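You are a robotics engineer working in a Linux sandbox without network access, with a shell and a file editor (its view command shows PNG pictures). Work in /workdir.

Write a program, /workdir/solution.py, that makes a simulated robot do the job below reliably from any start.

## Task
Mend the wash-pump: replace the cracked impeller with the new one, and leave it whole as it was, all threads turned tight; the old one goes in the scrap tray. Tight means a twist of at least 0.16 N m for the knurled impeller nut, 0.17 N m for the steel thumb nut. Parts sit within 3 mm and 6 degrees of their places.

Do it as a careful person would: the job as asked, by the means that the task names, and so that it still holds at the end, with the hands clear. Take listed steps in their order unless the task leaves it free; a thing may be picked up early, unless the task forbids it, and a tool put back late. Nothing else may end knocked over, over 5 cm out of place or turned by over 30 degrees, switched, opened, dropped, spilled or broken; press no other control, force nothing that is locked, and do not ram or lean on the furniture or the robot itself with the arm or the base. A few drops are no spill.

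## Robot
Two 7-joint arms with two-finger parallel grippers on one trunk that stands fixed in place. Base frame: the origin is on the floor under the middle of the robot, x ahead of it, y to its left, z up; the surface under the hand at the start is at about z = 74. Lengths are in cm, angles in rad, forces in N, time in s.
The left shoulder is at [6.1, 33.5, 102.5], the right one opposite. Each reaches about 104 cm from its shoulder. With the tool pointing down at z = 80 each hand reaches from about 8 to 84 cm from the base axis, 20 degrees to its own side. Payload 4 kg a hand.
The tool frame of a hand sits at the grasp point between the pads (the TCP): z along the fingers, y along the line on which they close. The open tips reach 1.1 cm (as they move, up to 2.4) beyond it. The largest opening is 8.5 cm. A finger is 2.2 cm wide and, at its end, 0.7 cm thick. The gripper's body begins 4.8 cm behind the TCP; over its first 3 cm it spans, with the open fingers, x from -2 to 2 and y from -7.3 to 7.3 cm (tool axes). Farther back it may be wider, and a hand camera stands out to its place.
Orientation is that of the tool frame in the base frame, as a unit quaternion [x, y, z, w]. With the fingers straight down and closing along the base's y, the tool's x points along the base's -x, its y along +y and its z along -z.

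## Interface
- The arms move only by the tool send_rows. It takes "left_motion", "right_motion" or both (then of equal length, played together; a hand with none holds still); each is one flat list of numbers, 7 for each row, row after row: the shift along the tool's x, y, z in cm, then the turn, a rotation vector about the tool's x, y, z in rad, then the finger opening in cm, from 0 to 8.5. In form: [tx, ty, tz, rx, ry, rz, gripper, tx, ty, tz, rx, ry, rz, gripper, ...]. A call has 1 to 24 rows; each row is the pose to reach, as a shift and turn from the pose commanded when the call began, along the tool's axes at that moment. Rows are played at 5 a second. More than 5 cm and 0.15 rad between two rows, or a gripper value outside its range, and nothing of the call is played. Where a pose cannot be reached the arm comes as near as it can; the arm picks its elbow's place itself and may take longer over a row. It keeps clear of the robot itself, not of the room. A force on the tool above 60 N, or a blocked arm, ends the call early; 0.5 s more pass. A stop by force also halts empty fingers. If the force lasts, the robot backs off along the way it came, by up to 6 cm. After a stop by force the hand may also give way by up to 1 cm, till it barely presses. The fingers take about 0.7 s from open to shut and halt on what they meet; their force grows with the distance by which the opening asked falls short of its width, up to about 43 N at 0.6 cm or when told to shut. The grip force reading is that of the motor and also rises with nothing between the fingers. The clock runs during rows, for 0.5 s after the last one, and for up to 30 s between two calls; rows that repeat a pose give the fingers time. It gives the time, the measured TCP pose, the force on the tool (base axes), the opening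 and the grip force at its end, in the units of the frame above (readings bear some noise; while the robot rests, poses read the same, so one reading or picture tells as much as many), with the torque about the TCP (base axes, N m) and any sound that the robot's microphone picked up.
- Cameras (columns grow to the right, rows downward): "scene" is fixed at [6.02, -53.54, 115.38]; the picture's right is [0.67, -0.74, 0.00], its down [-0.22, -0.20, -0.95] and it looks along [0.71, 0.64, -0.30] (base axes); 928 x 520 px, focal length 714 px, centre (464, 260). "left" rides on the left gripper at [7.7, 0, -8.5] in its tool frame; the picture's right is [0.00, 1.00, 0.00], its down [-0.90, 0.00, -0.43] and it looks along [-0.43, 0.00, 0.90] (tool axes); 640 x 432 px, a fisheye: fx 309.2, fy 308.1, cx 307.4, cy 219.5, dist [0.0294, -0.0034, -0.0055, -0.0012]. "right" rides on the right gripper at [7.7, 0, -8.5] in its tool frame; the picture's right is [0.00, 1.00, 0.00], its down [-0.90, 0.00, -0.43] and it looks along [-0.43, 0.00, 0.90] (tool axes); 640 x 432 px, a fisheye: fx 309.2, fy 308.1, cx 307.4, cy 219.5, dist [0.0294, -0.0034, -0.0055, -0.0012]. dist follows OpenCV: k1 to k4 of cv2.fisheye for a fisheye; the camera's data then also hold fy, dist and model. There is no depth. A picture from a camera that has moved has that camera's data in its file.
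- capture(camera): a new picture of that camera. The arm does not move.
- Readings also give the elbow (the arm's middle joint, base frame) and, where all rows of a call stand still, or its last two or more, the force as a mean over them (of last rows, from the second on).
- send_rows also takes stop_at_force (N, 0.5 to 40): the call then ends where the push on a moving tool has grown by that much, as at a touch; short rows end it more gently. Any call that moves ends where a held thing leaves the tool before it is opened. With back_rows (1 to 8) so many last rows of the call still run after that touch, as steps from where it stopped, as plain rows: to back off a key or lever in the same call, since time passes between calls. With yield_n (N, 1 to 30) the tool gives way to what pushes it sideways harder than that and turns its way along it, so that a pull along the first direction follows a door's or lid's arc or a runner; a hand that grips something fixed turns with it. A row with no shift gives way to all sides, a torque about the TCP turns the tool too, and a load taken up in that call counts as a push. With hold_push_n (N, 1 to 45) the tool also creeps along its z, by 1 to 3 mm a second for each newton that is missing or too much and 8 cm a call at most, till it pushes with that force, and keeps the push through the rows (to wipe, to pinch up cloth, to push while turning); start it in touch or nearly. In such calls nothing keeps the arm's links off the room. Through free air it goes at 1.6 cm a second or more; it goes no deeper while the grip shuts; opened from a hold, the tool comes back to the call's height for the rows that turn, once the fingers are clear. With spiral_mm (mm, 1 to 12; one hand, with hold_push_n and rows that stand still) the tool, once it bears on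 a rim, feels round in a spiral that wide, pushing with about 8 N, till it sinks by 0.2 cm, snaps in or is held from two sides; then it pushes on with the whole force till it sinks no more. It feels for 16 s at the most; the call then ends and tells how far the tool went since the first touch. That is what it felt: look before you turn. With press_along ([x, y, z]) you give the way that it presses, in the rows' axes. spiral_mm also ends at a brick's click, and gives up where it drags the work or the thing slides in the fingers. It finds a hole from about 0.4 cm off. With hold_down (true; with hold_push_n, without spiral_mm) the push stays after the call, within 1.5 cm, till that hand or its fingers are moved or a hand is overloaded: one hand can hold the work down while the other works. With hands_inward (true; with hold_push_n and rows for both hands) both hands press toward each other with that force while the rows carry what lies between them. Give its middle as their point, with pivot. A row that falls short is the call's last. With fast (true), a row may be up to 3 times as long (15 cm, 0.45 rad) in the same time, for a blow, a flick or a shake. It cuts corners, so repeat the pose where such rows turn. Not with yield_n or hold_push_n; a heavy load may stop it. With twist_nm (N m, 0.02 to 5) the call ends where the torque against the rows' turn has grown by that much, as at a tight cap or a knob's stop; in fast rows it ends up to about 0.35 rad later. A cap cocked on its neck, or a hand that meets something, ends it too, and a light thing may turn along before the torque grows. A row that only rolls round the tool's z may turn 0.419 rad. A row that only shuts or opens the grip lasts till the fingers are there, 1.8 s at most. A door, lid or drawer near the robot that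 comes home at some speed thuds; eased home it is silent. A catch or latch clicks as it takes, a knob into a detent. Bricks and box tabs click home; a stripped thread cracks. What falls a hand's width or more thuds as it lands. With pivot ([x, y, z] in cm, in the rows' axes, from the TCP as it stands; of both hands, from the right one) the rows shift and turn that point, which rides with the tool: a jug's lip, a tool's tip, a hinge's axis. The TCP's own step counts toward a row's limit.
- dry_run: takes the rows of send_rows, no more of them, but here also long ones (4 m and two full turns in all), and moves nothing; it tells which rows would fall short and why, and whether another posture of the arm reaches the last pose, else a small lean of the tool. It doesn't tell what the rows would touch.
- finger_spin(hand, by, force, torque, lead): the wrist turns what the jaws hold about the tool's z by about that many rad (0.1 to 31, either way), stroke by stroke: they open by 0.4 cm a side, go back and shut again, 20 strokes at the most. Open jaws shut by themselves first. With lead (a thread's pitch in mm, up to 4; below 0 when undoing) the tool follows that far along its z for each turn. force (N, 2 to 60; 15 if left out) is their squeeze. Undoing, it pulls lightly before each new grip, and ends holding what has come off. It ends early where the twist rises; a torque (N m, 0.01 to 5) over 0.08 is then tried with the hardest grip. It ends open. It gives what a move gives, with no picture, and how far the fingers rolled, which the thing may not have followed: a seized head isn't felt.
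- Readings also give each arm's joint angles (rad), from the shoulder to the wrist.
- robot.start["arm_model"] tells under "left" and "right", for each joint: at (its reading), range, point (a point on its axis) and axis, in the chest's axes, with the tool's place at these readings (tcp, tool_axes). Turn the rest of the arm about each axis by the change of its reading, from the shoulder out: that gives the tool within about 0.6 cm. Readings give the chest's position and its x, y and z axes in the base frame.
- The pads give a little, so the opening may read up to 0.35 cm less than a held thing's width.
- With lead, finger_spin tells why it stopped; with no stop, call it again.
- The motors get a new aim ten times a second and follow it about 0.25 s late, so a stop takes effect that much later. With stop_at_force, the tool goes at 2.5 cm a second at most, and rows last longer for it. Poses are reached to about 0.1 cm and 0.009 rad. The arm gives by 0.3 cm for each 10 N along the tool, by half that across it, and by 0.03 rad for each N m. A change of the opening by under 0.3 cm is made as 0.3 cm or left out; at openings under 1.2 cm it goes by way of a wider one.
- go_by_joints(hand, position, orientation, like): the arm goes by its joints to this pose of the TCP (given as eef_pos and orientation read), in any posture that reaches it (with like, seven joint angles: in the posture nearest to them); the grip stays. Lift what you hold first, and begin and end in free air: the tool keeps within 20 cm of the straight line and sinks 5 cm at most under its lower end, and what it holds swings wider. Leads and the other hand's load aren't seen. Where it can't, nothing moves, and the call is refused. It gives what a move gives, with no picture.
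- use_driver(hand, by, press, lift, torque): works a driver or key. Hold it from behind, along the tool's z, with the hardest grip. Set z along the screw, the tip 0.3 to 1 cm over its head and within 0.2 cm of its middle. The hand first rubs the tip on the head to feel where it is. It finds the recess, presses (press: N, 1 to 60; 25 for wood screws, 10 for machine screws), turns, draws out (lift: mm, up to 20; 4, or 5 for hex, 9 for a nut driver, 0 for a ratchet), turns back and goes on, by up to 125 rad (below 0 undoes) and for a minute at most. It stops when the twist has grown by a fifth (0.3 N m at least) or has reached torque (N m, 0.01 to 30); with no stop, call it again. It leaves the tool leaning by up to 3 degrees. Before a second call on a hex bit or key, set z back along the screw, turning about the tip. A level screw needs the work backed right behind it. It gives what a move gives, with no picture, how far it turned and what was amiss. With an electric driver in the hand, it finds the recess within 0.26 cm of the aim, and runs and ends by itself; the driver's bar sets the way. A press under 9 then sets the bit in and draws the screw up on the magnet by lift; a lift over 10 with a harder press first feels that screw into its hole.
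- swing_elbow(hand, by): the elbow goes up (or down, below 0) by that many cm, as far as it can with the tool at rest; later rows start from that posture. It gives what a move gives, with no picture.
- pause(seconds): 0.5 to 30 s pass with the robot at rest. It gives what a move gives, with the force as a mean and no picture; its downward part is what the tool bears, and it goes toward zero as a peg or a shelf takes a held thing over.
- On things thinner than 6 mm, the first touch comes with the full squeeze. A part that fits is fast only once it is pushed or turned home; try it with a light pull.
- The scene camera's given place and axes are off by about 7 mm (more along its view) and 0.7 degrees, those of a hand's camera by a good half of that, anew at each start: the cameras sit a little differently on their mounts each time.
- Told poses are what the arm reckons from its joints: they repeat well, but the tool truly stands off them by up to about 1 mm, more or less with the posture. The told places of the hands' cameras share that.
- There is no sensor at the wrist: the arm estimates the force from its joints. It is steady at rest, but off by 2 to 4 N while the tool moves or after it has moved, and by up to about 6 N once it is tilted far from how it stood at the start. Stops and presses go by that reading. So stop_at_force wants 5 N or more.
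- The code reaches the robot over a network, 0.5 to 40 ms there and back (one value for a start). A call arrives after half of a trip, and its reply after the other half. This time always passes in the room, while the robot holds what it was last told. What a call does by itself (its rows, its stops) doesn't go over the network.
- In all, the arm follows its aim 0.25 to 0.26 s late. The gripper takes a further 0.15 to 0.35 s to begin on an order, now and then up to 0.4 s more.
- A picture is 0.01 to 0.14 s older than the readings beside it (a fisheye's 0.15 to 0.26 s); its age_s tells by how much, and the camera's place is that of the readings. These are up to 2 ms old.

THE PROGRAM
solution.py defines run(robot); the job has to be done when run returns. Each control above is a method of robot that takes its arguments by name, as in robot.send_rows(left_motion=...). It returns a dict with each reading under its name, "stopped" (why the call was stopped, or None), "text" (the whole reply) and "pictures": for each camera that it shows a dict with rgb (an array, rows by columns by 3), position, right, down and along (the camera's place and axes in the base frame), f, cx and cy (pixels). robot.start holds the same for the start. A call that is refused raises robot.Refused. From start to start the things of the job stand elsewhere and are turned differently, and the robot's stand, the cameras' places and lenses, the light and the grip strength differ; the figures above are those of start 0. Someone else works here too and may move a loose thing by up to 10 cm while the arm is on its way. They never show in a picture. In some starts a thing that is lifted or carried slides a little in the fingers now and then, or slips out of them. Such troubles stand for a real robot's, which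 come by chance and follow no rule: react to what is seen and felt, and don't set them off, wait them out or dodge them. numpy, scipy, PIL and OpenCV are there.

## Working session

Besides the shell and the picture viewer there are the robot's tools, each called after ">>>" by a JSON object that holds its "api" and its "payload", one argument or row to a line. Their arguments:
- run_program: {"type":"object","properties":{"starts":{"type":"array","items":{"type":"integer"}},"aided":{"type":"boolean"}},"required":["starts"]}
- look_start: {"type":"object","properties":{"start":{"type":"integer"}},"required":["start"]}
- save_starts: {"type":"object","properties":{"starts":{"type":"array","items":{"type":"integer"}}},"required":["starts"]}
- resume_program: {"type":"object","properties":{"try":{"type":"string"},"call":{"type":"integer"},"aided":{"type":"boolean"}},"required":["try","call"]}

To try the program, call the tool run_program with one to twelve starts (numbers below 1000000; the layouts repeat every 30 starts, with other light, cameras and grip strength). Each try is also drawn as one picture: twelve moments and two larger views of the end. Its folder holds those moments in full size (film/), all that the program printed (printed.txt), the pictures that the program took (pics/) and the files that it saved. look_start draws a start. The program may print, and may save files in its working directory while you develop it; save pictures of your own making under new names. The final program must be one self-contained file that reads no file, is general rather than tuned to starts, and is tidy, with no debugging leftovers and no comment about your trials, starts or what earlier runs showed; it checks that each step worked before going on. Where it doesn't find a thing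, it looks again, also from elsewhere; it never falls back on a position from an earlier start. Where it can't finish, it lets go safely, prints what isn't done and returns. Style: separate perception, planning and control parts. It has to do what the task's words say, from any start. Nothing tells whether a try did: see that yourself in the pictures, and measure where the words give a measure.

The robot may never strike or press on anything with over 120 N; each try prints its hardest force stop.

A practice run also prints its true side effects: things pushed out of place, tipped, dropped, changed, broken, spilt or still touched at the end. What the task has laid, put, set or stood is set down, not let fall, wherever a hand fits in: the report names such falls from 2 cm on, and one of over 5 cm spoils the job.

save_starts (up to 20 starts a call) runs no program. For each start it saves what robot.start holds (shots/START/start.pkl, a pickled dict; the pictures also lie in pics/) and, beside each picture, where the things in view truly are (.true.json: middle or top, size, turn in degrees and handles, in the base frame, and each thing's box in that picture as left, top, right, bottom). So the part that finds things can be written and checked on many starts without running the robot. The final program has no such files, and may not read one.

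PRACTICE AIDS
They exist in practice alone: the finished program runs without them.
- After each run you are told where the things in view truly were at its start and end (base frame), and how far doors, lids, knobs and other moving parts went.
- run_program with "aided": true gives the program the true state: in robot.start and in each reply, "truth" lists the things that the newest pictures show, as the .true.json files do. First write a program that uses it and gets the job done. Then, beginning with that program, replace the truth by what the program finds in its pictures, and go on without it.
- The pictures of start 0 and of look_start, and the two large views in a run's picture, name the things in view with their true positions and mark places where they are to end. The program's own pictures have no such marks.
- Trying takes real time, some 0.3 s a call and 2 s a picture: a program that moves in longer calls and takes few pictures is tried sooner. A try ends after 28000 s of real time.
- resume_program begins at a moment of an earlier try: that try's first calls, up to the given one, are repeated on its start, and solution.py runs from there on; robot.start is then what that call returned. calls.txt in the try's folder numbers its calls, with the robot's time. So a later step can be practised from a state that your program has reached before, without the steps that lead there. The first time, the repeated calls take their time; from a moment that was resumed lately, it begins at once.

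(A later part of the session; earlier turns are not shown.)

```bash
cd /workdir; cat src/p7_scout.py
```

```text
# ----------------------------------------------------------------------------
# Looking: taking the camera to where it shows what is needed
# ----------------------------------------------------------------------------

# Places high over the table (x, y), each with the wrist's roll from its middle.
STATIONS = [(56, -32, 2.7), (56, -2, 2.4), (58, 8, 0.7), (62, -18, 1.1), (62, -8, -0.6), (64, -38, -0.2)]
PATCHES = [(60, -42), (72, -28), (58, -18), (72, -4), (60, 8)]


class Scout:
    """Keeps the bench's knowledge up to date with the hand camera."""

    def __init__(self, hand):
        self.hand = hand
        self.arm = hand.arm
        self.bench = hand.bench
        self.views = []             # the latest ones from round the pump

    def look_from(self, point, roll):
        point = drawn_in(point, lambda place: Stance(0.0).reaches(place) and self.bench.room_to_turn(place))
        self.hand.travel(point, Stance(middle_yaw(point) + roll), None if self.hand.part else WIDE_OPEN)
        return self.arm.look()

    def overviews(self):
        for x, y, roll in STATIONS:
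            yield self.look_from(np.array([x, y, TABLE + 32]), roll)

    def look_round(self, centre):
        """Four views of a place, from all sides."""
        point = drawn_in(at_height(centre, TABLE + 23), lambda place: flat_distance(place, SHOULDER) < 65)
        rolls = np.array([2.3, 0.8, -0.7, -2.2]) * (1 if self.arm.stance.yaw > middle_yaw(point) else -1)
        return [self.look_from(point - UP * 0.7 * index, roll) for index, roll in enumerate(rolls)]

    def seek_pump(self):
        """Finds the pump roughly, from high up. Returns the views that it took."""
        bench, views, pose = self.bench, [], None
        for view in self.overviews():
            views.append(view)
            pose = pose or find_pump(view, bench.pump_shape(), self.arm.position + [10, 0, 0], 24, bench.cover.fitted)
            if pose is not None and len(views) > 1:
                bench.pump = resting(pose)
                return views
        raise Failure("the pump is not to be seen")

    def study_pump(self):
        """Finds the pump exactly, and with it how the camera sits on the hand."""
        bench = self.bench
        for _ in range(4):
            centre = bench.pump.origin
            self.views = self.look_round(centre)
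            if not self.fit_pump():
                self.seek_pump()
            elif flat_distance(bench.pump.origin, centre) < 3.0:
                return
        raise Failure("the pump cannot be made out")

    def fit_pump(self):
        bench, mount = self.bench, self.arm.mount
        shape, known = bench.pump_shape(), mount.error
        sightings = (find_pump(view, shape, bench.pump.origin, 14, bench.cover.fitted) for view in self.views)
        for guess in filter(None, chain([bench.pump], sightings)):
            pose, score = calibrate_on(self.views, shape, guess)
            if score > PUMP_KEPT:
                bench.pump = pose
                return True
            mount.error = known
        return False

    def survey(self):
        """Finds the pump, the tray and the free table top."""
        bench = self.bench
        views = self.seek_pump()
        self.study_pump()
        views += self.views
        self.seek_tray(views)
        bench.table = TableMap(views, bench.pump.origin, [(bench.pump.origin, 13.0), (bench.tray.origin, 10.0)])
        self.views = views

    def seek_tray(self, views):
        for view in chain(views, self.overviews()):
            pose = find_tray(view)
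            if pose is not None:
                self.bench.tray = pose
                return
        raise Failure("the scrap tray is not to be seen")

    def track_tray(self):
        """Updates the tray's pose from where the hand is. Tells whether it stood about where it was thought to."""
        bench, view = self.bench, self.arm.look()
        pose, score = fit_shape([view], tray_shape(), bench.tray, TURNING, reaches=(12, 8, 5, 3, 2))
        if score < TRAY_KEPT:
            self.seek_tray([view])
            return False
        moved = flat_distance(pose.origin, bench.tray.origin)
        bench.tray = pose
        return moved < 1.0

    def sees_in_tray(self, part):
        fits = spot_part(self.arm.look(), part.kind, part.pose, 4.0, lambda _, place: self.bench.in_tray(place))
        return any(score > SEAT_SURE for _, score in fits)

    def track_pump(self, view):
        """Updates the pump's pose from a close view. Tells whether it stood about where it was thought to."""
        bench, hand = self.bench, self.hand
        shape = bench.pump_shape()
        if hand.part is not None:
            held = hand.load.within(bench.pump)
            shape.add(hand.part.kind.shape, held.origin, held.yaw, edges=False)
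        pose, score = fit_shape([view], shape, bench.pump, TURNING)
        if score < PUMP_KEPT:
            self.study_pump()
            return False
        moved = flat_distance(pose.origin, bench.pump.origin)
        bench.pump = pose
        return moved < 0.5

    def hover_at_seat(self, part, choose_stance):
        """Brings the open hand over a part on the pump. Returns the stance that it has there."""
        for _ in range(4):
            seat = self.bench.seat_of(part)
            stance = choose_stance(seat)
            self.hand.travel(grasp_point(seat, part.kind, stance) + UP * HOVER, stance, part.kind.gap)
            if self.track_pump(self.arm.look()):
                return stance
        raise Mishap("the pump is not where it was")

    def sees_standing(self, part):
        """Updates a loose part's pose from where the hand is. Tells whether it stands as it was thought to."""
        score, pose, lie = fit_either_way_up(self.arm.look(), part)
        if score < PART_KEPT:
            self.search(part, part.pose)
            return False
        unchanged = lie is part.kind and flat_distance(pose.origin, part.pose.origin) < 0.6
        part.pose, part.kind = pose, lie
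        return unchanged

    def hover_over(self, part, berth):
        """Brings the open hand over a loose part. Returns the stance that it has there."""
        for _ in range(4):
            stance = self.bench.taking_stance(part, self.arm.stance.yaw, berth)
            self.hand.travel(grasp_point(part.pose, part.kind, stance) + UP * HOVER, stance, part.kind.gap)
            if self.sees_standing(part):
                return stance
            if part.fitted:
                break
        raise Mishap("it is not where it was")

    def slide_seen(self, view):
        """How far the view shows the held part off its place in the fingers; NaN if it does not show it plainly."""
        kind, expected = self.hand.part.kind, self.hand.load
        pose, score = fit_part([view], kind, expected)
        if score < PART_SURE:
            return math.nan
        return max(flat_distance(pose.origin, expected.origin), kind.radius * abs(wrap(pose.yaw - expected.yaw)))

    def seat_score(self, part, views):
        seat = self.bench.seat_of(part)
        pose, score = fit_shape(views, part.kind.shape, seat, ON_SEAT, reaches=(3, 2, 2))
        return score if np.linalg.norm(pose.origin - seat.origin) < 0.3 else 0.0

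    def confirm_on_pump(self, part):
        view = self.arm.look()
        if not (self.track_pump(view) and self.seat_score(part, [view]) > SEAT_SURE):
            self.search(part, self.bench.seat_of(part))
            if not part.seated:
                raise Mishap("it is not on its seat")

    def seat_sightings(self, part):
        """Whether the latest views show the part on the pump. For a nut they also tell how far it is undone."""
        for part.turns in (part.turns, THREAD_TURNS, THREAD_TURNS / 2, 0.0):
            score = self.seat_score(part, self.views)
            if score > SEAT_SURE:
                return [Sighting(score + PART_SURE - SEAT_SURE, self.bench.seat_of(part), None)]
        return []

    def loose_sightings(self, part, lies, views, last, radius, floors=(0.0,)):
        """Where the views show the part in one of these lies, on a floor at one of these heights."""
        possible = partial(self.bench.could_stand, part)
        lasts = [Pose.upright(at_height(last.origin, TABLE + floor), last.yaw) for floor in floors]
        return [Sighting(score, pose, lie) for lie, last in product(lies, lasts)
                for pose, score in find_part(views, lie, last, radius, possible)]

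    def sightings(self, part, last):
        """Look by look, what may be the part: on its seat, close by, on the pump, or anywhere on the table."""
        near_pump = flat_distance(last.origin, self.bench.pump.origin) < PUMP_RADIUS
        if near_pump:
            self.study_pump()
            yield self.seat_sightings(part)
        yield self.loose_sightings(part, part.lies, self.look_round(last.origin), last, 18.0)
        if not near_pump:
            self.study_pump()
        floors = (0.0, PLATE_TOP, FLANGE_TOP)
        yield self.loose_sightings(part, part.lies, self.views, self.bench.pump, PUMP_RADIUS, floors)
        yield self.loose_sightings(part, part.lies, list(self.overviews()), last, 45.0)

    def comb_table(self, part):
        """Looks at the table closely, patch by patch, till something is seen that may be the part."""
        for patch in (Pose.upright([x, y, TABLE]) for x, y in PATCHES):
            found = self.loose_sightings(part, part.lies, self.look_round(patch.origin), patch, 18.0)
            if found:
                return found
        raise Failure(f"the {part.name} is not to be found")

    def search(self, part, last):
        """Finds a part that is not at its last pose. It looks on till it sees it plainly, else takes the best guess."""
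        def trust(sighting):
            misses = sum(flat_distance(sighting.pose.origin, place) < 1.0 for place in part.missed)
            return sighting.score - 0.15 * misses

        part.pose, part.fitted, part.kind = None, False, part.lies[0]
        found = []
        for batch in self.sightings(part, last):
            found += batch
            if any(trust(sighting) > PART_PLAIN for sighting in found):
                break
        best = max(found or self.comb_table(part), key=trust)
        part.fitted, part.astray = best.lie is None, best.lie is not None
        if part.astray:
            part.pose, part.kind = best.pose, best.lie

    def check_round(self, centre):
        """Makes sure of the loose parts near a place, and searches for those that are not where they were."""
        bench, views = self.bench, self.look_round(centre)
        for part in bench.loose(but=bench.old_impeller):
            if flat_distance(part.pose.origin, centre) < part.kind.radius + 13.0:
                seeing = witnesses(views, part.pose.origin, partial(bench.could_stand, part))
                if seeing and fit_part(seeing, part.kind, part.pose)[1] < PART_KEPT:
                    self.search(part, part.pose)

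    def find_new_impeller(self):
        """It may stay unseen as long as the pump is not level, for then it can lie under it."""
        spare, pump = self.bench.new_impeller, self.bench.pump
        found = self.loose_sightings(spare, [spare.kind], self.views, pump, 34.0)
        if pump.level:
            found = found or self.loose_sightings(spare, spare.lies, list(self.overviews()), pump, 45.0)
            found = found or self.comb_table(spare)
        _, spare.pose, spare.kind = max(found, key=lambda sighting: sighting.score, default=(0.0, None, spare.kind))
```

```bash
cd /workdir; cat src/p8_job.py
```

```text
# ----------------------------------------------------------------------------
# The job
# ----------------------------------------------------------------------------

ATTEMPTS = 6
MOST_STROKES = 13
PULL_STROKE = 3             # after this stroke a light pull tells whether a nut has taken its thread
SLIDE = 0.2                 # a part that has slid farther in the fingers is put down and taken anew
ELBOW_DROP = 12.0
IDLE_PLACE = np.array([42.0, 36.0, TABLE + 38])
FEELING = [np.zeros(3)] + [0.13 * heading(angle) for angle in np.radians([0, 180, 90, 270])]


class Mechanic:
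    """Takes the pump apart, changes the impeller and puts the pump together again."""

    def __init__(self, robot):
        self.bench = Bench()
        self.idle_arm = Arm(robot, "left")
        self.arm = Arm(robot, "right")
        self.hand = Hand(self.arm, self.bench)
        self.scout = Scout(self.hand)
        self.whole_pump = Part(PUMP, np.zeros(3), fitted=False)
        self.home = None            # where the pump stood at first

    def steps(self):
        bench = self.bench
        inner = [bench.new_impeller, bench.collar, bench.impeller_nut, bench.ring, bench.cover]
        return [("look over the table", self.look_over_table, None),
                ("make room for the work", self.make_room, self.whole_pump),
                *((f"take off the {part.name}", self.take_off, part) for part in bench.kept),
                ("put the cracked impeller in the scrap tray", self.scrap, bench.old_impeller),
                *((f"fit the {part.name}", self.fit, part) for part in inner + bench.thumb_nuts),
                ("put the pump back in its place", self.put_pump_back, self.whole_pump),
                ("look over the finished pump", self.inspect, None)]

    def persist(self, action, part):
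        """Does one step, and after a mishap does it again."""
        for attempt in range(ATTEMPTS):
            try:
                if attempt:
                    self.recover(part)
                return action(part) if part else action()
            except Mishap as mishap:
                reason = f"{part.name}: {mishap}" if part else str(mishap)
                print(f"Trying again ({reason}).")
        raise Failure(reason)

    def recover(self, part):
        """Gets the part out of the hand and finds out where it is."""
        hand = self.hand
        if part is self.whole_pump and hand.part in (None, part):
            if hand.holding:
                hand.unburden()
            hand.back_off()
            self.scout.study_pump()
            return
        held, site = hand.part, self.arm.position
        if hand.holding and not held.fitted:
            self.put_down(held, self.bench.berth_for(held))
        else:
            last = hand.load if held else None
            hand.back_off()
            if held is not None:
                self.scout.search(held, last)
        self.scout.check_round(site)

    # The pump as a whole

    def look_over_table(self):
        idle = self.idle_arm
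        idle.move(IDLE_PLACE, Stance(idle.stance.yaw + wrap(-0.5 - idle.stance.yaw)))
        self.arm.unwind(REST_PLACE, 2.6)
        self.scout.survey()
        self.home = self.bench.pump

    def make_room(self, pump):
        """Sets the pump level and within easy reach, with the new impeller clear of it and a berth for each part."""
        bench, spare = self.bench, self.bench.new_impeller
        for moves in range(5):
            self.scout.find_new_impeller()
            if bench.pump_stands_well():
                bench.berths = bench.lay_out(bench.pump)
                return
            if moves > 1 and not bench.pump.level:
                break
            place = bench.choose_work_place()
            if place is None and not bench.pump.level:
                place = bench.choose_side_place()
            if place is not None:
                self.carry_pump(pump, place)
                continue
            berth = bench.choose_spare_berth() if bench.pump.level else None
            if berth is None:
                break
            self.move_to(spare, berth)
            self.scout.study_pump()
        self.put_pump_back(pump)
        raise Failure("there is no room to work" if bench.pump.level else "something is stuck under the pump")

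    def carry_pump(self, pump, place):
        """Lifts the pump by its inlet pipe, with the elbow swung out to spare the shoulder, and sets it down."""
        bench, hand, arm = self.bench, self.hand, self.arm
        stance = bench.pump_stance(place)
        upright = Stance(stance.yaw).toward(stance, 0.4 / stance.slant)
        hand.travel(grasp_point(bench.pump, PUMP, stance) + UP * HOVER, upright, PUMP.gap)
        if not self.scout.track_pump(arm.look()):
            raise Mishap("it is not where it was")
        start = bench.pump
        arm.swing_elbow(-ELBOW_DROP)
        arm.move(grasp_point(start, PUMP, stance) + UP * HOVER, stance)
        hand.descend_on(pump, start, stance)
        hand.close_on(pump, Pose.upright(start.to_world(UP * PIPE_TOP) - UP * PIPE_TOP, start.yaw))
        under = bench.highest_along(start.origin, place, PUMP_RADIUS + 0.5, pump=False)
        hand.heave(max(under, TABLE if start.level else TABLE + IMPELLER.height) + 1.0)
        turn = np.clip(wrap(self.home.yaw - start.yaw), -0.2, 0.2)
        arm.move(arm.position + at_height(place - hand.load.origin, 0.0), arm.stance.turned(turn), step=1.2)
        bench.pump = Pose.upright(place, start.yaw + turn)
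        hand.unburden()
        hand.back_off()
        arm.move(arm.position, upright.turned(turn))
        arm.swing_elbow(3 * ELBOW_DROP)
        self.scout.study_pump()

    def put_pump_back(self, pump):
        home = at_height(self.home.to_world(UP * 6.0), TABLE)
        for _ in range(3):
            now = self.bench.pump
            if flat_distance(now.origin, home) < 2.5 and abs(wrap(now.yaw - self.home.yaw)) < 0.3:
                return
            self.carry_pump(pump, home)
        raise Failure("the pump does not stay in its place")

    def inspect(self):
        self.scout.study_pump()
        for part in [self.bench.cover, *self.bench.thumb_nuts]:
            if self.scout.seat_score(part, self.scout.views) < SEAT_SURE:
                raise Failure(f"the {part.name} is not seen on its seat")

    # Single parts

    def take_from_seat(self, part, berth):
        """Gets the part off the pump, turned as the berth needs it."""
        bench, hand, arm = self.bench, self.hand, self.arm
        if part.kind.lead:
            self.unscrew(part)
            arm.roll(arm.stance.yaw - hand.stance_for(berth).yaw)
        else:
            stance = self.scout.hover_at_seat(part, lambda _: bench.taking_stance(part, arm.stance.yaw, berth))
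            hand.descend_on(part, bench.seat_of(part), stance)
            hand.close_on(part, bench.seat_of(part))
        self.lift_off(part)

    def take_loose(self, part, berth):
        """Picks the part up. Returns the stance in which it did."""
        stance = self.scout.hover_over(part, berth)
        self.hand.descend_on(part, part.pose, stance)
        self.hand.close_on(part, part.pose)
        self.lift_off(part)
        return stance

    def lift_off(self, part):
        self.hand.lift(over_pins(part.kind) - self.hand.load.origin[2] if part.fitted else 0.9)
        part.fitted, part.astray, part.pose = False, False, None
        for other in self.bench.parts:
            other.blocked = []

    def move_to(self, part, berth):
        (self.take_from_seat if part.fitted else self.take_loose)(part, berth)
        self.put_down(part, berth)

    def put_down(self, part, place):
        """An early touch means that the part has slid down in the fingers, or else that something lies under it."""
        hand = self.hand
        hand.bring(place + UP * CRUISE, hand.stance_for(place))
        gap = hand.lower_onto(TABLE)
        if gap > 0.8 and (gap > part.kind.overlap or self.scout.slide_seen(self.arm.look()) < SLIDE):
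            self.arm.shift(UP * HOVER)
            self.bench.spoilt.append((place, part.kind.radius + 4.0))
            raise Mishap("something lies on its berth")
        part.pose = Pose.upright(at_height(hand.load.origin, TABLE), hand.load.yaw)
        hand.back_off()
        self.scout.sees_standing(part)

    def tip_over(self, part):
        """Swings the hand up till it is nearly level and lets the held part topple, to stand it upright."""
        hand, arm = self.hand, self.arm
        place, level = self.bench.tipping_place(part)
        hand.bring(place + UP * CRUISE, Stance(level.yaw))
        arm.move(place + UP * (TIPPING_HEIGHT + 3.0), level)
        arm.shift(-UP * (arm.position[2] - TABLE - TIPPING_HEIGHT), step=0.25, touch=10.0)
        hand.back_off()
        part.tipped = level.yaw
        arm.move(arm.position, Stance(arm.stance.yaw))
        self.scout.search(part, Pose.upright(place))

    def take_upright(self, part):
        """Gets a loose part into the hand so that it hangs straight. Only an impeller may be held leaning."""
        for _ in range(ATTEMPTS):
            stance = self.take_loose(part, None)
            if not part.upright:
                self.tip_over(part)
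            elif stance.shy or self.hand.load.tilt > 0.05 or (stance.slant > 0 and part.kind is not IMPELLER):
                self.bench.spoilt.append((self.hand.load.origin, 3.0))
                self.put_down(part, self.bench.berth_for(part))
            else:
                return
        raise Failure(f"the {part.name} cannot be stood upright")

    def take_off(self, part):
        """Moves the part to its berth, and then those that have gone astray."""
        for each in chain([part] * part.fitted, self.bench.strays()):
            self.move_to(each, self.bench.berth_for(each))

    def scrap(self, part):
        bench, hand = self.bench, self.hand
        if part.fitted:
            self.take_from_seat(part, None)
        elif bench.in_tray(part.pose.origin):
            return
        else:
            self.take_upright(part)
        for _ in range(3):
            spot, stance = bench.scrap_stance(hand.grip, self.arm.stance.yaw)
            hand.bring(spot + UP * HOVER, stance)
            if self.scout.track_tray():
                break
        else:
            raise Mishap("the tray is not where it was")
        if hand.lower_onto(TABLE + TRAY_FLOOR) > 1.0:
            self.arm.shift(UP * HOVER)
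            raise Mishap("it does not get down into the tray")
        part.pose = Pose.upright(at_height(hand.load.origin, TABLE + TRAY_FLOOR))
        hand.back_off()
        if not self.scout.sees_in_tray(part):
            self.scout.search(part, part.pose)
            raise Mishap("it is not seen in the tray")

    def fit(self, part):
        if not part.fitted:
            self.take_upright(part)
            self.set_on_pump(part)
        if part.kind.lead:
            self.screw_down(part)
        self.hand.back_off()
        self.scout.confirm_on_pump(part)

    def set_on_pump(self, part):
        """Lowers the held part onto its seat, or a nut onto the start of its thread."""
        bench, hand = self.bench, self.hand
        part.turns = THREAD_TURNS
        for _ in range(3):
            stance = bench.fitting_stance(part, hand.load, self.arm.stance)
            hand.bring(at_height(bench.seat_of(part).origin, over_pins(part.kind)), stance)
            view = self.arm.look()
            if self.scout.slide_seen(view) > SLIDE:
                raise Mishap("it has slid in the fingers")
            if self.scout.track_pump(view):
                break
        else:
            raise Mishap("the pump is not where it was")
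        seat = bench.seat_of(part).origin
        stance = bench.fitting_stance(part, hand.load, self.arm.stance)
        for offset in FEELING:
            hand.bring(at_height(seat + offset, TABLE + PIN_TOP + 0.4), stance)
            if hand.lower_onto(seat[2]) < 0.2:
                part.fitted = True
                return
            self.arm.shift(UP * (TABLE + PIN_TOP + 0.4 - hand.load.origin[2]), step=0.5)
        raise Mishap("it does not go on")

    # Nuts

    def reach_round(self, nut, way):
        stance = self.scout.hover_at_seat(nut, lambda seat: stroke_start(seat.origin, way))
        self.hand.descend_on(nut, self.bench.seat_of(nut), stance)

    def regrip(self, nut, way, centred):
        """Gets ready for another stroke, with a new look if the hand was off the nut's axis."""
        if centred:
            self.hand.let_go()
            self.hand.wind_back(nut, way)
        else:
            self.hand.back_off()
            self.reach_round(nut, way)

    def unscrew(self, nut):
        hand = self.hand
        self.reach_round(nut, -1)
        for stroke in range(MOST_STROKES):
            hand.close_on(nut, self.bench.seat_of(nut), None if stroke else HARD_SQUEEZE)
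            centred = hand.turn_nut(-1)
            if nut.turns > THREAD_TURNS + 0.05 and hand.pulls_free():
                return
            self.regrip(nut, -1, centred)
        hand.back_off()
        self.scout.search(nut, self.bench.seat_of(nut))
        raise Mishap("it does not come off its thread")

    def screw_down(self, nut):
        """Runs the nut down its thread, then turns on with a hard grip till the pads slip on it."""
        hand = self.hand
        if hand.part is None:
            self.reach_round(nut, 1)
        for stroke in range(1, MOST_STROKES + 1):
            if hand.part is None:
                hand.close_on(nut, self.bench.seat_of(nut), HARD_SQUEEZE if nut.turns < 0.2 else None)
            centred = hand.turn_nut(1)
            if stroke == PULL_STROKE and hand.pulls_free():
                nut.turns = THREAD_TURNS
                self.lift_off(nut)
                raise Mishap("it does not take its thread")
            if nut.turns < -1.3:
                hand.let_go()
                twist = hand.measure_twist(nut)
                print(f"The {nut.name} takes a twist of {twist:.2f} N m.")
                if twist > nut.kind.tight + 0.03:
                    nut.turns = 0.0
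                    return
            self.regrip(nut, 1, centred)
        raise Failure(f"the {nut.name} does not get tight")

    def withdraw(self):
        """Sets down what is still held and takes the hand out of the way."""
        if self.hand.part is not None:
            self.recover(self.hand.part)
        self.hand.travel(REST_PLACE, Stance(-1.0))


def run(robot):
    mechanic = Mechanic(robot)
    steps = mechanic.steps()
    try:
        while steps:
            mechanic.persist(*steps[0][1:])
            steps.pop(0)
        print("The pump is mended.")
    except (Failure, robot.Refused) as reason:
        print(f"Stopped: {reason}.")
        print("Not done:", "; ".join(name for name, _, _ in steps) + ".")
    try:
        mechanic.withdraw()
    except (Mishap, Failure, robot.Refused) as reason:
        print(f"The hand could not be taken clear: {reason}.")
```

```bash
cd /workdir; cat src/p5_plan.py
```

```text
# ----------------------------------------------------------------------------
# Planning: reach, clearance, and where things are put down
# ----------------------------------------------------------------------------

WRIST_BACK = 31.0           # from the TCP to the wrist
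ARM_LENGTH = 72.5           # from the shoulder to the wrist, not quite stretched
PUMP_REACH = 62.5           # the pump's shaft stands no farther from the shoulder while it is worked on
PART_REACH = 70.5
ROLL_RANGE = 2.7            # to either side of the middle yaw
BITE = 1.3                  # so far do leaning fingers reach past a part's axis
HAND_RADIUS = 11.5
HOVER = 4.6                 # the hand looks at a part from this far above its grasp point
WIDE_OPEN = 8.5
CRUISE = 3.3                # a part is carried this far over the bare table
TIGHT = 1.2                 # by so much the gaps between berths may shrink where room is short
TIPPING_PITCH = 1.32        # with the TCP at this height, the hand just clears the table
TIPPING_HEIGHT = 3.1
ROW_TURN = 0.14


class Stance:
    """The tool's orientation: straight down, rolled to yaw, then leant by a level rotation vector."""

    def __init__(self, yaw, lean=(0.0, 0.0, 0.0), shy=False):
        self.yaw = yaw
        self.lean = np.array(lean, float)
        self.shy = shy              # whether only a corner of the fingertips takes the part, to keep off the pump

    @classmethod
    def pitched(cls, yaw, pitch):
        """Leant with both fingertips level, the camera going up; down for a pitch below 0."""
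        return cls(yaw, np.cross(UP, heading(yaw)) * pitch)

    @property
    def axes(self):
        return rotation(self.lean) @ rotation(UP * self.yaw) @ np.diag([-1.0, 1.0, -1.0])

    @property
    def slant(self):
        return float(np.linalg.norm(self.lean))

    def turned(self, angle):
        return Stance(self.yaw + angle, rotation(UP * angle) @ self.lean)

    def toward(self, other, share):
        return Stance(self.yaw + (other.yaw - self.yaw) * share, self.lean + (other.lean - self.lean) * share)

    def turn_to(self, other):
        return abs(other.yaw - self.yaw) + np.linalg.norm(other.lean - self.lean)

    def reaches(self, point):
        return np.linalg.norm(point - WRIST_BACK * self.axes[:, 2] - SHOULDER) <= ARM_LENGTH


def outward(point):
    return heading(bearing(point - SHOULDER))


def middle_yaw(point):
    """The tool's yaw at this point when the wrist's roll joint is in the middle of its range."""
    return bearing(point - SHOULDER) - 2.95


def usable_yaw(yaw, point):
    return middle_yaw(point) + wrap(yaw - middle_yaw(point))


def camera_outward(point):
    """The yaw at which the camera points away from the shoulder."""
    return usable_yaw(bearing(point - SHOULDER) + math.pi, point)


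def upright_stances(point):
    return [Stance(yaw) for yaw in middle_yaw(point) + np.linspace(-2.4, 2.4, 21)]


def stroke_start(point, way):
    """The stance from which the wrist turns a nut farthest; way is 1 to tighten, -1 to undo."""
    return Stance(middle_yaw(point) + way * ROLL_RANGE)


def drawn_in(point, good):
    """The point, moved level toward the shoulder till good(point) holds."""
    places = (point - outward(point) * distance for distance in np.arange(0.0, 30.0, 0.5))
    return next(filter(good, places), point)


def hand_spheres(opening):
    """The hand as points (tool frame) with the radius that each keeps clear above itself."""
    half = [(0.0, opening / 2 + 0.4, finger_reach(opening), 1.2), (0.0, opening / 2 + 1.6, -1.5, 1.6),
            (0.0, opening / 4 + 4.4, -4.0, 1.8), (0.0, 1.6, -4.8, 2.1), (0.0, 4.0, -7.8, 2.4), (-4.3, 0.7, -8.5, 1.3)]
    trunk = [(0.0, 0.0, z, 4.2) for z in (-10.4, -15.0, -20.0, -25.0)]
    return np.array(half + [(x, -y, z, r) for x, y, z, r in half] + trunk + [(7.7, 0.0, -6.0, 3.5)])


def clearance(tcp, stance, opening, obstacles):
    """The least level gap between the hand and the obstacles (x, y, radius, top) that rise to it."""
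    spheres = hand_spheres(opening)
    places = Pose(tcp, stance.axes).to_world(spheres[:, :3])
    gaps = np.linalg.norm(places[:, None, :2] - obstacles[:, :2], axis=2) - spheres[:, 3:] - obstacles[:, 2]
    lowest = places[:, 2:] - spheres[:, 3:] * math.sin(stance.slant)
    return np.where(lowest < obstacles[:, 3] + 0.4, gaps, 99.0).min()


def merit(tcp, stance, opening, obstacles, near):
    """How well a stance suits at this place: room round the hand, reach, and little turning from the yaw near."""
    strain = max(abs(stance.yaw - middle_yaw(tcp)) - 2.5, 0) + 4 * (not stance.reaches(tcp + UP * HOVER))
    room = clearance(tcp, stance, opening, obstacles)
    return min(5 * room, room, 1.5) - 5 * strain - 0.1 * abs(stance.yaw - near)


def over_pins(kind):
    """The height at which a held part's foot clears the studs and the shaft, even if it slides in the fingers."""
    return TABLE + PIN_TOP + 0.6 + kind.overlap


def grasp_point(part_pose, kind, stance):
    """Where the TCP goes to take the part. Leaning fingers reach past its axis, and no deeper than upright ones."""
    tips = kind.grip - FINGERTIP
    height = tips + 1.1 * math.sin(stance.slant) + BITE * math.cos(stance.slant)
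    point = part_pose.to_world(UP * height) - (FINGERTIP - BITE) * stance.axes[:, 2]
    return point + stance.shy * (0.7 * stance.axes[:, 0] + UP * min((kind.height - tips) / 2, 0.45))


class Bench:
    """What stands where."""

    def __init__(self):
        self.thumb_nuts = [Part(THUMB_NUT, STUD_CIRCLE * heading(angle) + UP * 10.2, name=f"thumb nut {number}")
                           for number, angle in enumerate(STUD_ANGLES, 1)]
        self.cover = Part(COVER, UP * 9.6)
        self.ring = Part(RING, UP * 7.6)
        self.impeller_nut = Part(IMPELLER_NUT, UP * 10.5)
        self.collar = Part(COLLAR, UP * 9.7)
        self.old_impeller = Part(IMPELLER, UP * 7.9, name="cracked impeller")
        self.new_impeller = Part(IMPELLER, UP * 7.9, fitted=False, name="new impeller")
        self.kept = [*self.thumb_nuts, self.cover, self.ring, self.impeller_nut, self.collar]
        self.parts = [*self.kept, self.old_impeller, self.new_impeller]
        self.pump = None
        self.tray = None
        self.table = None
        self.berths = {}            # the places kept free for the parts that come off
        self.spoilt = []            # (place, radius) where a part could not be put down

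    @property
    def closed(self):
        return all(part.seated for part in (self.cover, *self.thumb_nuts))

    def pump_shape(self):
        """The pump as it is now. Parts that have play on it only hide things."""
        shape = body_shape()
        for part in self.parts:
            if part.fitted:
                firm = (part.kind.lead > 0 and part.seated) or (part is self.cover and self.closed)
                shape.add(part.kind.shape, part.place, edges=firm)
        return shape

    def seat_of(self, part):
        return self.pump.carrying(Pose.upright(part.place))

    def loose(self, but=None):
        return [part for part in self.parts if part.pose is not None and part is not but]

    def obstacles(self, but=None, pump=True, clutter=True):
        """Upright cylinders (x, y, radius, top) round all that stands on the table."""
        bodies = [(part.pose, [(0, 0, part.kind.radius, min(part.kind.height, 2.1)),
                               (0, 0, min(part.kind.radius, 3.0), part.kind.height)]) for part in self.loose(but)]
        bodies.append((self.tray, [(x, y, 0.3, TRAY_HEIGHT) for x, y in along(TRAY_CORNERS + TRAY_CORNERS[:1], 45)]))
        if pump:
            drums = [(x, y, 0.3, PLATE_TOP) for x, y in along(PLATE_CORNERS + PLATE_CORNERS[:1], 59)]
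            drums += [(0, 0, 7.2, FLANGE_TOP), (0, 0, 3.0, 9.7), (0, 0, 1.3, PIN_TOP)]
            for nut in self.thumb_nuts:
                drums += [(*nut.seat[:2], 1.1, 10.2), (*nut.seat[:2], 1.3 if nut.fitted else 0.4, PIN_TOP)]
            if self.cover.fitted:
                drums += [(0, 0, 3.4, 11.2), (0, 0, 2.7, 12.2), (0, 0, 1.9, PIPE_TOP)]
                drums += [(4.2, 0, 1.1, 11.8), (5.9, 0, 1.1, 11.8)]
            bodies.append((self.pump, drums))
        things = [np.insert(pose.to_world([x, y, top]), 2, radius)
                  for pose, drums in bodies if pose is not None for x, y, radius, top in drums]
        if clutter and self.table is not None:
            things += [(x, y, 1.0, TABLE + 27) for x, y, _ in self.table.clutter]
        return np.array(things + [(0, 0, 0, TABLE)])

    def highest_along(self, start, end, radius, pump=True):
        """The top of the tallest thing that comes within radius of the way."""
        things = self.obstacles(pump=pump, clutter=False)
        way = np.linspace(start[:2], end[:2], 30)
        gaps = np.linalg.norm(way[:, None] - things[:, :2], axis=2).min(0) - things[:, 2]
        return max([TABLE, *things[gaps < radius, 3]])

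    def room_to_turn(self, point):
        return self.table is None or point[2] > TABLE + 27 or self.table.to_clutter[cell_of(point)] > HAND_RADIUS

    def could_stand(self, part, view, place):
        """Whether the view could show the part at this place on the table, the pump's base plate or its flange."""
        x, y, z = self.pump.to_own(place)
        over_plate = (np.abs([x, y]) < PLATE_CORNERS[2]).all()
        if place[2] < TABLE + 0.1:
            borne = self.table.may_bear[cell_of(place)] and not (over_plate and self.pump.level)
            borne &= abs(max(abs(self.tray.to_own(place)[:2]) - TRAY_CORNERS[2]) + 0.3) > 1.1
        else:
            borne = over_plate if z < 1.0 else part.kind.width / 2 < math.hypot(x, y) < 7.2
        if not borne or any(other.covers(place) for other in self.loose(part)):
            return False
        top = self.pump.to_own(place + UP * part.kind.height)
        return not self.pump_shape().hidden(top[None], self.pump.to_own(view.camera().origin))[0]

    def carry_way(self, kind, grip, ends, stances):
        """The hand's poses, row by row, on the way where a fall would do least harm: low, and over bare table."""
        shares, stance_at = np.linspace(0, 1, 80), partial(Stance.toward, *stances)
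        body = np.vstack([hand_spheres(kind.width), [*grip.origin, kind.radius]])
        offsets = np.array([body[:, :3] @ stance_at(share).axes.T for share in shares])
        hang = body[:, 3] * math.sin(max(stance.slant for stance in stances)) - offsets[..., 2]
        things = self.obstacles(clutter=False)
        tops = things[:, 3] + 0.6 + kind.overlap * np.eye(len(body))[-1][:, None]

        def profile(corners):
            way = along([at_height(corner, 0.0) for corner in corners], len(shares))
            run = np.linalg.norm(way[1] - way[0])
            places = way[:, None] + offsets
            gaps = np.linalg.norm(places[:, :, None, :2] - things[:, :2], axis=3) - body[:, 3:] - things[:, 2]
            lowest = (np.where(gaps < 0.9, tops, 0).max(2).clip(TABLE + CRUISE) + hang).max(1)
            ramps = 3.0 * run * np.maximum(abs(np.arange(len(way))[:, None] - np.arange(len(way))) - 1, 0)
            way[:, 2] = (lowest - ramps).max(1)
            fall = (way[:, 2] - hang[:, -1] - TABLE) / PIN_TOP
            astray = (gaps[:, -1].min(1) < 0.3) | (self.table.to_edge[cell_of(way)] < 4.0)
            barred = (self.table.to_clutter[cell_of(places)] < body[:, 3] + 0.5).any(1)
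            barred |= [not stance_at(share).reaches(point) for share, point in zip(shares, way)]
            return way, run * (0.1 + fall ** 2 + 5 * fall * astray + 30 * barred).sum()

        detours = [[self.pump.origin + radius * heading(angle)] for radius in (10.0, 14.0)
                   for angle in np.radians(range(0, 360, 20))]
        way = min((profile([ends[0], *detour, ends[1]]) for detour in [[], *detours]), key=lambda plan: plan[1])[0]
        turn = 1.5 / ROW_TURN * stances[0].turn_to(stances[1]) + 1e-6
        corners = np.column_stack([np.vstack([ends[0], way, ends[1]]), turn * np.array([0, *shares, 1])])
        count = math.ceil(np.linalg.norm(np.diff(corners, axis=0), axis=1).sum() / 1.5)
        return [Pose(row[:3], stance_at(row[3] / turn).axes) for row in along(corners, count + 1)[1:]]

    def ways_to_take(self, part):
        """The stances in which the hand gets down to the part without meeting the pump."""
        kind, pose = part.kind, self.seat_of(part) if part.fitted else part.pose
        yaws = [usable_yaw(pose.yaw + math.radians(way), pose.origin) for way in kind.ways]
        if part.fitted:
            return [Stance(yaw) for yaw in yaws]
        things = self.obstacles(but=part, clutter=False)
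        pump = np.vstack([things[things[:, 3] > max(pose.origin[2], TABLE + 6.0) + 0.5], things[-1]])
        stances = [Stance.pitched(yaw, pitch) for yaw in yaws for pitch in kind.leans]
        stances += [Stance(yaw, shy=True) for yaw in yaws]
        points = {stance: grasp_point(pose, kind, stance) for stance in stances}
        return [stance for stance, point in points.items()
                if stance.reaches(point + UP * HOVER)
                and clearance(point + UP * 0.6 * stance.shy, stance, kind.gap, pump) > -0.1]

    def taking_stance(self, part, near, berth):
        """How to take the part so that the hand need not turn on its way: upright, unless it cannot get there so.

        A part that was tipped onto its edge is taken so that it is tipped on the same way round.
        """
        kind, pose = part.kind, self.seat_of(part) if part.fitted else part.pose
        here, there = self.obstacles(but=part, pump=not part.fitted), self.obstacles(but=part)
        here = np.vstack([here[here[:, 3] > pose.origin[2] + 0.1], here[-1]])

        def score(stance):
            point = grasp_point(pose, kind, stance)
            total = merit(point, stance, kind.gap, here, near) - (2.4 + 2 * stance.slant) * (stance.slant > 0)
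            total -= 4 * stance.shy + 2 * sum(abs(wrap(stance.yaw - yaw, math.pi)) < 0.4 for yaw in part.blocked)
            if kind.on_edge and part.tipped is not None:
                return total + 3 * math.cos(stance.yaw - part.tipped)
            if berth is not None:
                return min(total, merit(point + berth - pose.origin, stance, kind.gap, there, near))
            on_pump = stance.yaw + (self.pump.yaw - pose.yaw) * kind.keyed
            return total - 5 * max(abs(wrap(on_pump - middle_yaw(self.pump.origin))) - 2.5, 0)

        stances = self.ways_to_take(part)
        if not stances:
            raise Failure(f"the {part.name} lies where the hand cannot get at it")
        return max(stances, key=score)

    def strays(self):
        """The parts that have gone astray and that the hand can get at now."""
        return (part for part in self.kept if part.astray and len(part.blocked) < 2 and self.ways_to_take(part))

    def leaving_stance(self, kind, grip, stances, place, near):
        """The best of these stances to put the held part down at a place."""
        things = self.obstacles()
        return max(stances, key=lambda stance: merit(place - stance.axes @ grip.origin, stance, kind.gap, things, near))

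    def fitting_stance(self, part, load, stance):
        """How to hold a part over its seat, if it has the pose load at this stance."""
        seat = self.seat_of(part)
        if stance.slant < 0.02:
            stance = Stance(stance.yaw)
        if part.kind.keyed:
            yaw = usable_yaw(stance.yaw + seat.yaw - load.yaw, seat.origin)
        else:
            yaw = np.clip(stance.yaw, middle_yaw(seat.origin) - 2.5, middle_yaw(seat.origin) + 2.5)
        return stance.turned(yaw - stance.yaw)

    def pump_stance(self, place):
        """How to take the pump by its inlet pipe: the farther out it is carried, the more the tool leans outward.

        That brings the arm's own weight nearer to the shoulder, which could not bear both otherwise.
        """
        ends = (self.pump.origin, place)
        farthest = max(ends, key=lambda end: flat_distance(end, SHOULDER))
        slant = np.interp(flat_distance(farthest, SHOULDER), (58.0, 69.0), (0.4, 0.9))
        return Stance.pitched(camera_outward(farthest), slant)

    def scrap_stance(self, grip, near):
        """Where in the tray the held impeller is put, and with what stance: it leans only to reach a far tray."""
        spot = at_height(self.tray.origin - 1.6 * outward(self.tray.origin), TABLE + TRAY_FLOOR)
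        for pitch in np.arange(0.0, 1.2, 0.02):
            leaning = Stance.pitched(camera_outward(spot), pitch)
            if leaning.reaches(spot - leaning.axes @ grip.origin + UP * HOVER):
                break
        stances = [leaning] if pitch else upright_stances(spot)
        return spot, self.leaving_stance(IMPELLER, grip, stances, spot, near)

    def in_tray(self, point):
        return (abs(self.tray.to_own(point)[:2]) < TRAY_CORNERS[2]).all()

    def free_places(self, part, pump, berths, keep_off=(), slack=0.0):
        """The places where the part can stand, those near its seat and clear of the table's edge first."""
        radius = part.kind.radius
        fits = self.table.to_edge > min(radius + 2.0, 6.0) - slack / 2
        fits &= self.table.to_clutter > max(radius + 2.0, 7.0)
        fits &= cells_near(SHOULDER, PART_REACH) & ~cells_near(pump.origin, max(12.5, radius + 8.5))
        fits &= distance_to_box(pump, PLATE_CORNERS[2]) > max(radius + 1.5, 3.5) - slack / 2
        fits &= distance_to_box(self.tray, TRAY_CORNERS[2]) > max(radius + 1.5, 4.0) - slack / 2
        for other in self.parts:
            place = berths.get(other) if other.pose is None else other.pose.origin
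            if other is not part and place is not None:
                fits &= ~cells_near(place, radius + other.kind.radius + 2.5 - slack)
        for place, distance in keep_off:
            fits &= ~cells_near(place, distance)
        from_seat = np.linalg.norm(GRID[..., :2] - pump.to_world(part.seat)[:2], axis=2)
        cost = from_seat - 1.2 * np.minimum(self.table.to_edge, radius + 6.0)
        return GRID[fits][np.argsort(cost[fits])]

    def berth_for(self, part):
        """Where to put a part down: if possible with room round the hand, and off the berths kept for the others."""
        choices = [self.free_places(part, self.pump, berths, self.spoilt, slack)
                   for berths, slack in product((self.berths, {}), (0.0, TIGHT))]
        things = self.obstacles(but=part)

        def roomy(place):
            tcp = place + UP * part.kind.grip
            return any(clearance(tcp, stance, part.kind.gap, things) > 0.5 for stance in upright_stances(place))

        for place in chain(filter(roomy, chain(*choices[:2])), *choices):
            return place
        raise Failure(f"there is no room for the {part.name}")

    def tipping_place(self, part):
        """A free place, and a nearly level stance with room behind it. It points aslant, to keep the wrist bent."""
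        things = self.obstacles()
        for place, aslant in product(self.free_places(part, self.pump, {}, self.spoilt, TIGHT), (0.9, -0.9, 0.6, -0.6)):
            stance = Stance.pitched(camera_outward(place) + aslant, TIPPING_PITCH)
            if self.table.to_edge[cell_of(place)] > 5.0 and all(
                    clearance(place + UP * TIPPING_HEIGHT, way, part.kind.gap, things) > 0.5
                    for way in (stance, Stance(stance.yaw))):
                return place, stance
        raise Failure(f"there is no room to turn the {part.name} over")

    def lay_out(self, pump, slack=TIGHT):
        """A berth for each part that comes off, or None if they do not all find one with up to that slack."""
        for tried in sorted({0.0, slack}):
            berths = {}
            for part in sorted(self.kept, key=lambda part: -part.kind.radius):
                places = self.free_places(part, pump, berths, slack=tried)
                if not len(places):
                    break
                berths[part] = places[0]
            else:
                return berths
        return None

    def pump_places(self, reach, slack):
        """The cells within reach where the pump can stand."""
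        fits = cells_near(SHOULDER, reach) & (self.table.to_edge > 8.0 - slack)
        for corner in PLATE_CORNERS:
            sideways = self.pump.axes @ [*corner, 0] * [0, 1, 0]
            fits &= self.table.to_edge[cell_of(GRID + sideways)] > 0.9 - slack
        fits &= self.table.to_clutter > 14.0 - slack
        fits &= distance_to_box(self.tray, TRAY_CORNERS[2]) > PUMP_RADIUS + 1.0 - slack
        if self.new_impeller.pose is not None:
            around = Pose.upright(self.new_impeller.pose.origin, self.pump.yaw)
            fits &= ~cells_near(around.origin, 13.2 - slack) & (distance_to_box(around, PLATE_CORNERS[2]) > 4.5 - slack)
        if not self.pump.level:
            raised_side = self.pump.origin - 5.5 * heading(bearing(self.pump.axes[:, 2]))
            fits &= ~cells_near(raised_side, 15.0 - slack)
        return fits

    def nearest_first(self, cells):
        return sorted(GRID[::2, ::3][cells[::2, ::3]], key=lambda place: flat_distance(place, self.pump.origin))

    def pump_stands_well(self):
        return (self.pump.level and self.pump_places(PUMP_REACH + 1.2, 1.5)[cell_of(self.pump.origin)]
                and self.lay_out(self.pump) is not None)

    def choose_work_place(self):
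        """The nearest place for the pump that leaves room for all its parts, if possible with some to spare."""
        for slack, shifts in ((0.0, (0.0, -1.5, 1.5)), (0.8, (0.0, -1.0, 1.0)), (TIGHT, (0.0,))):
            for place in self.nearest_first(self.pump_places(PUMP_REACH + slack / 2, slack)):
                if all(self.lay_out(Pose.upright(place + [0, shift, 0], self.pump.yaw), slack) for shift in shifts):
                    return place
        return None

    def choose_side_place(self):
        """Any place for the pump that frees what it stands on."""
        for slack in (0.0, 1.0, 2.0, 3.0):
            places = self.nearest_first(self.pump_places(PART_REACH, slack))
            if places:
                return places[0]
        return None

    def choose_spare_berth(self):
        """A place for the new impeller from where it leaves the pump a work place."""
        spare, pose = self.new_impeller, self.new_impeller.pose
        spare.pose = None
        place, berths = self.choose_work_place(), []
        if place is not None:
            pump = Pose.upright(place, self.pump.yaw)
            berths = self.free_places(spare, pump, self.lay_out(pump), [(place, 15.0), (self.pump.origin, 13.0)], TIGHT)
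        spare.pose = pose
        return next(iter(berths), None)
```

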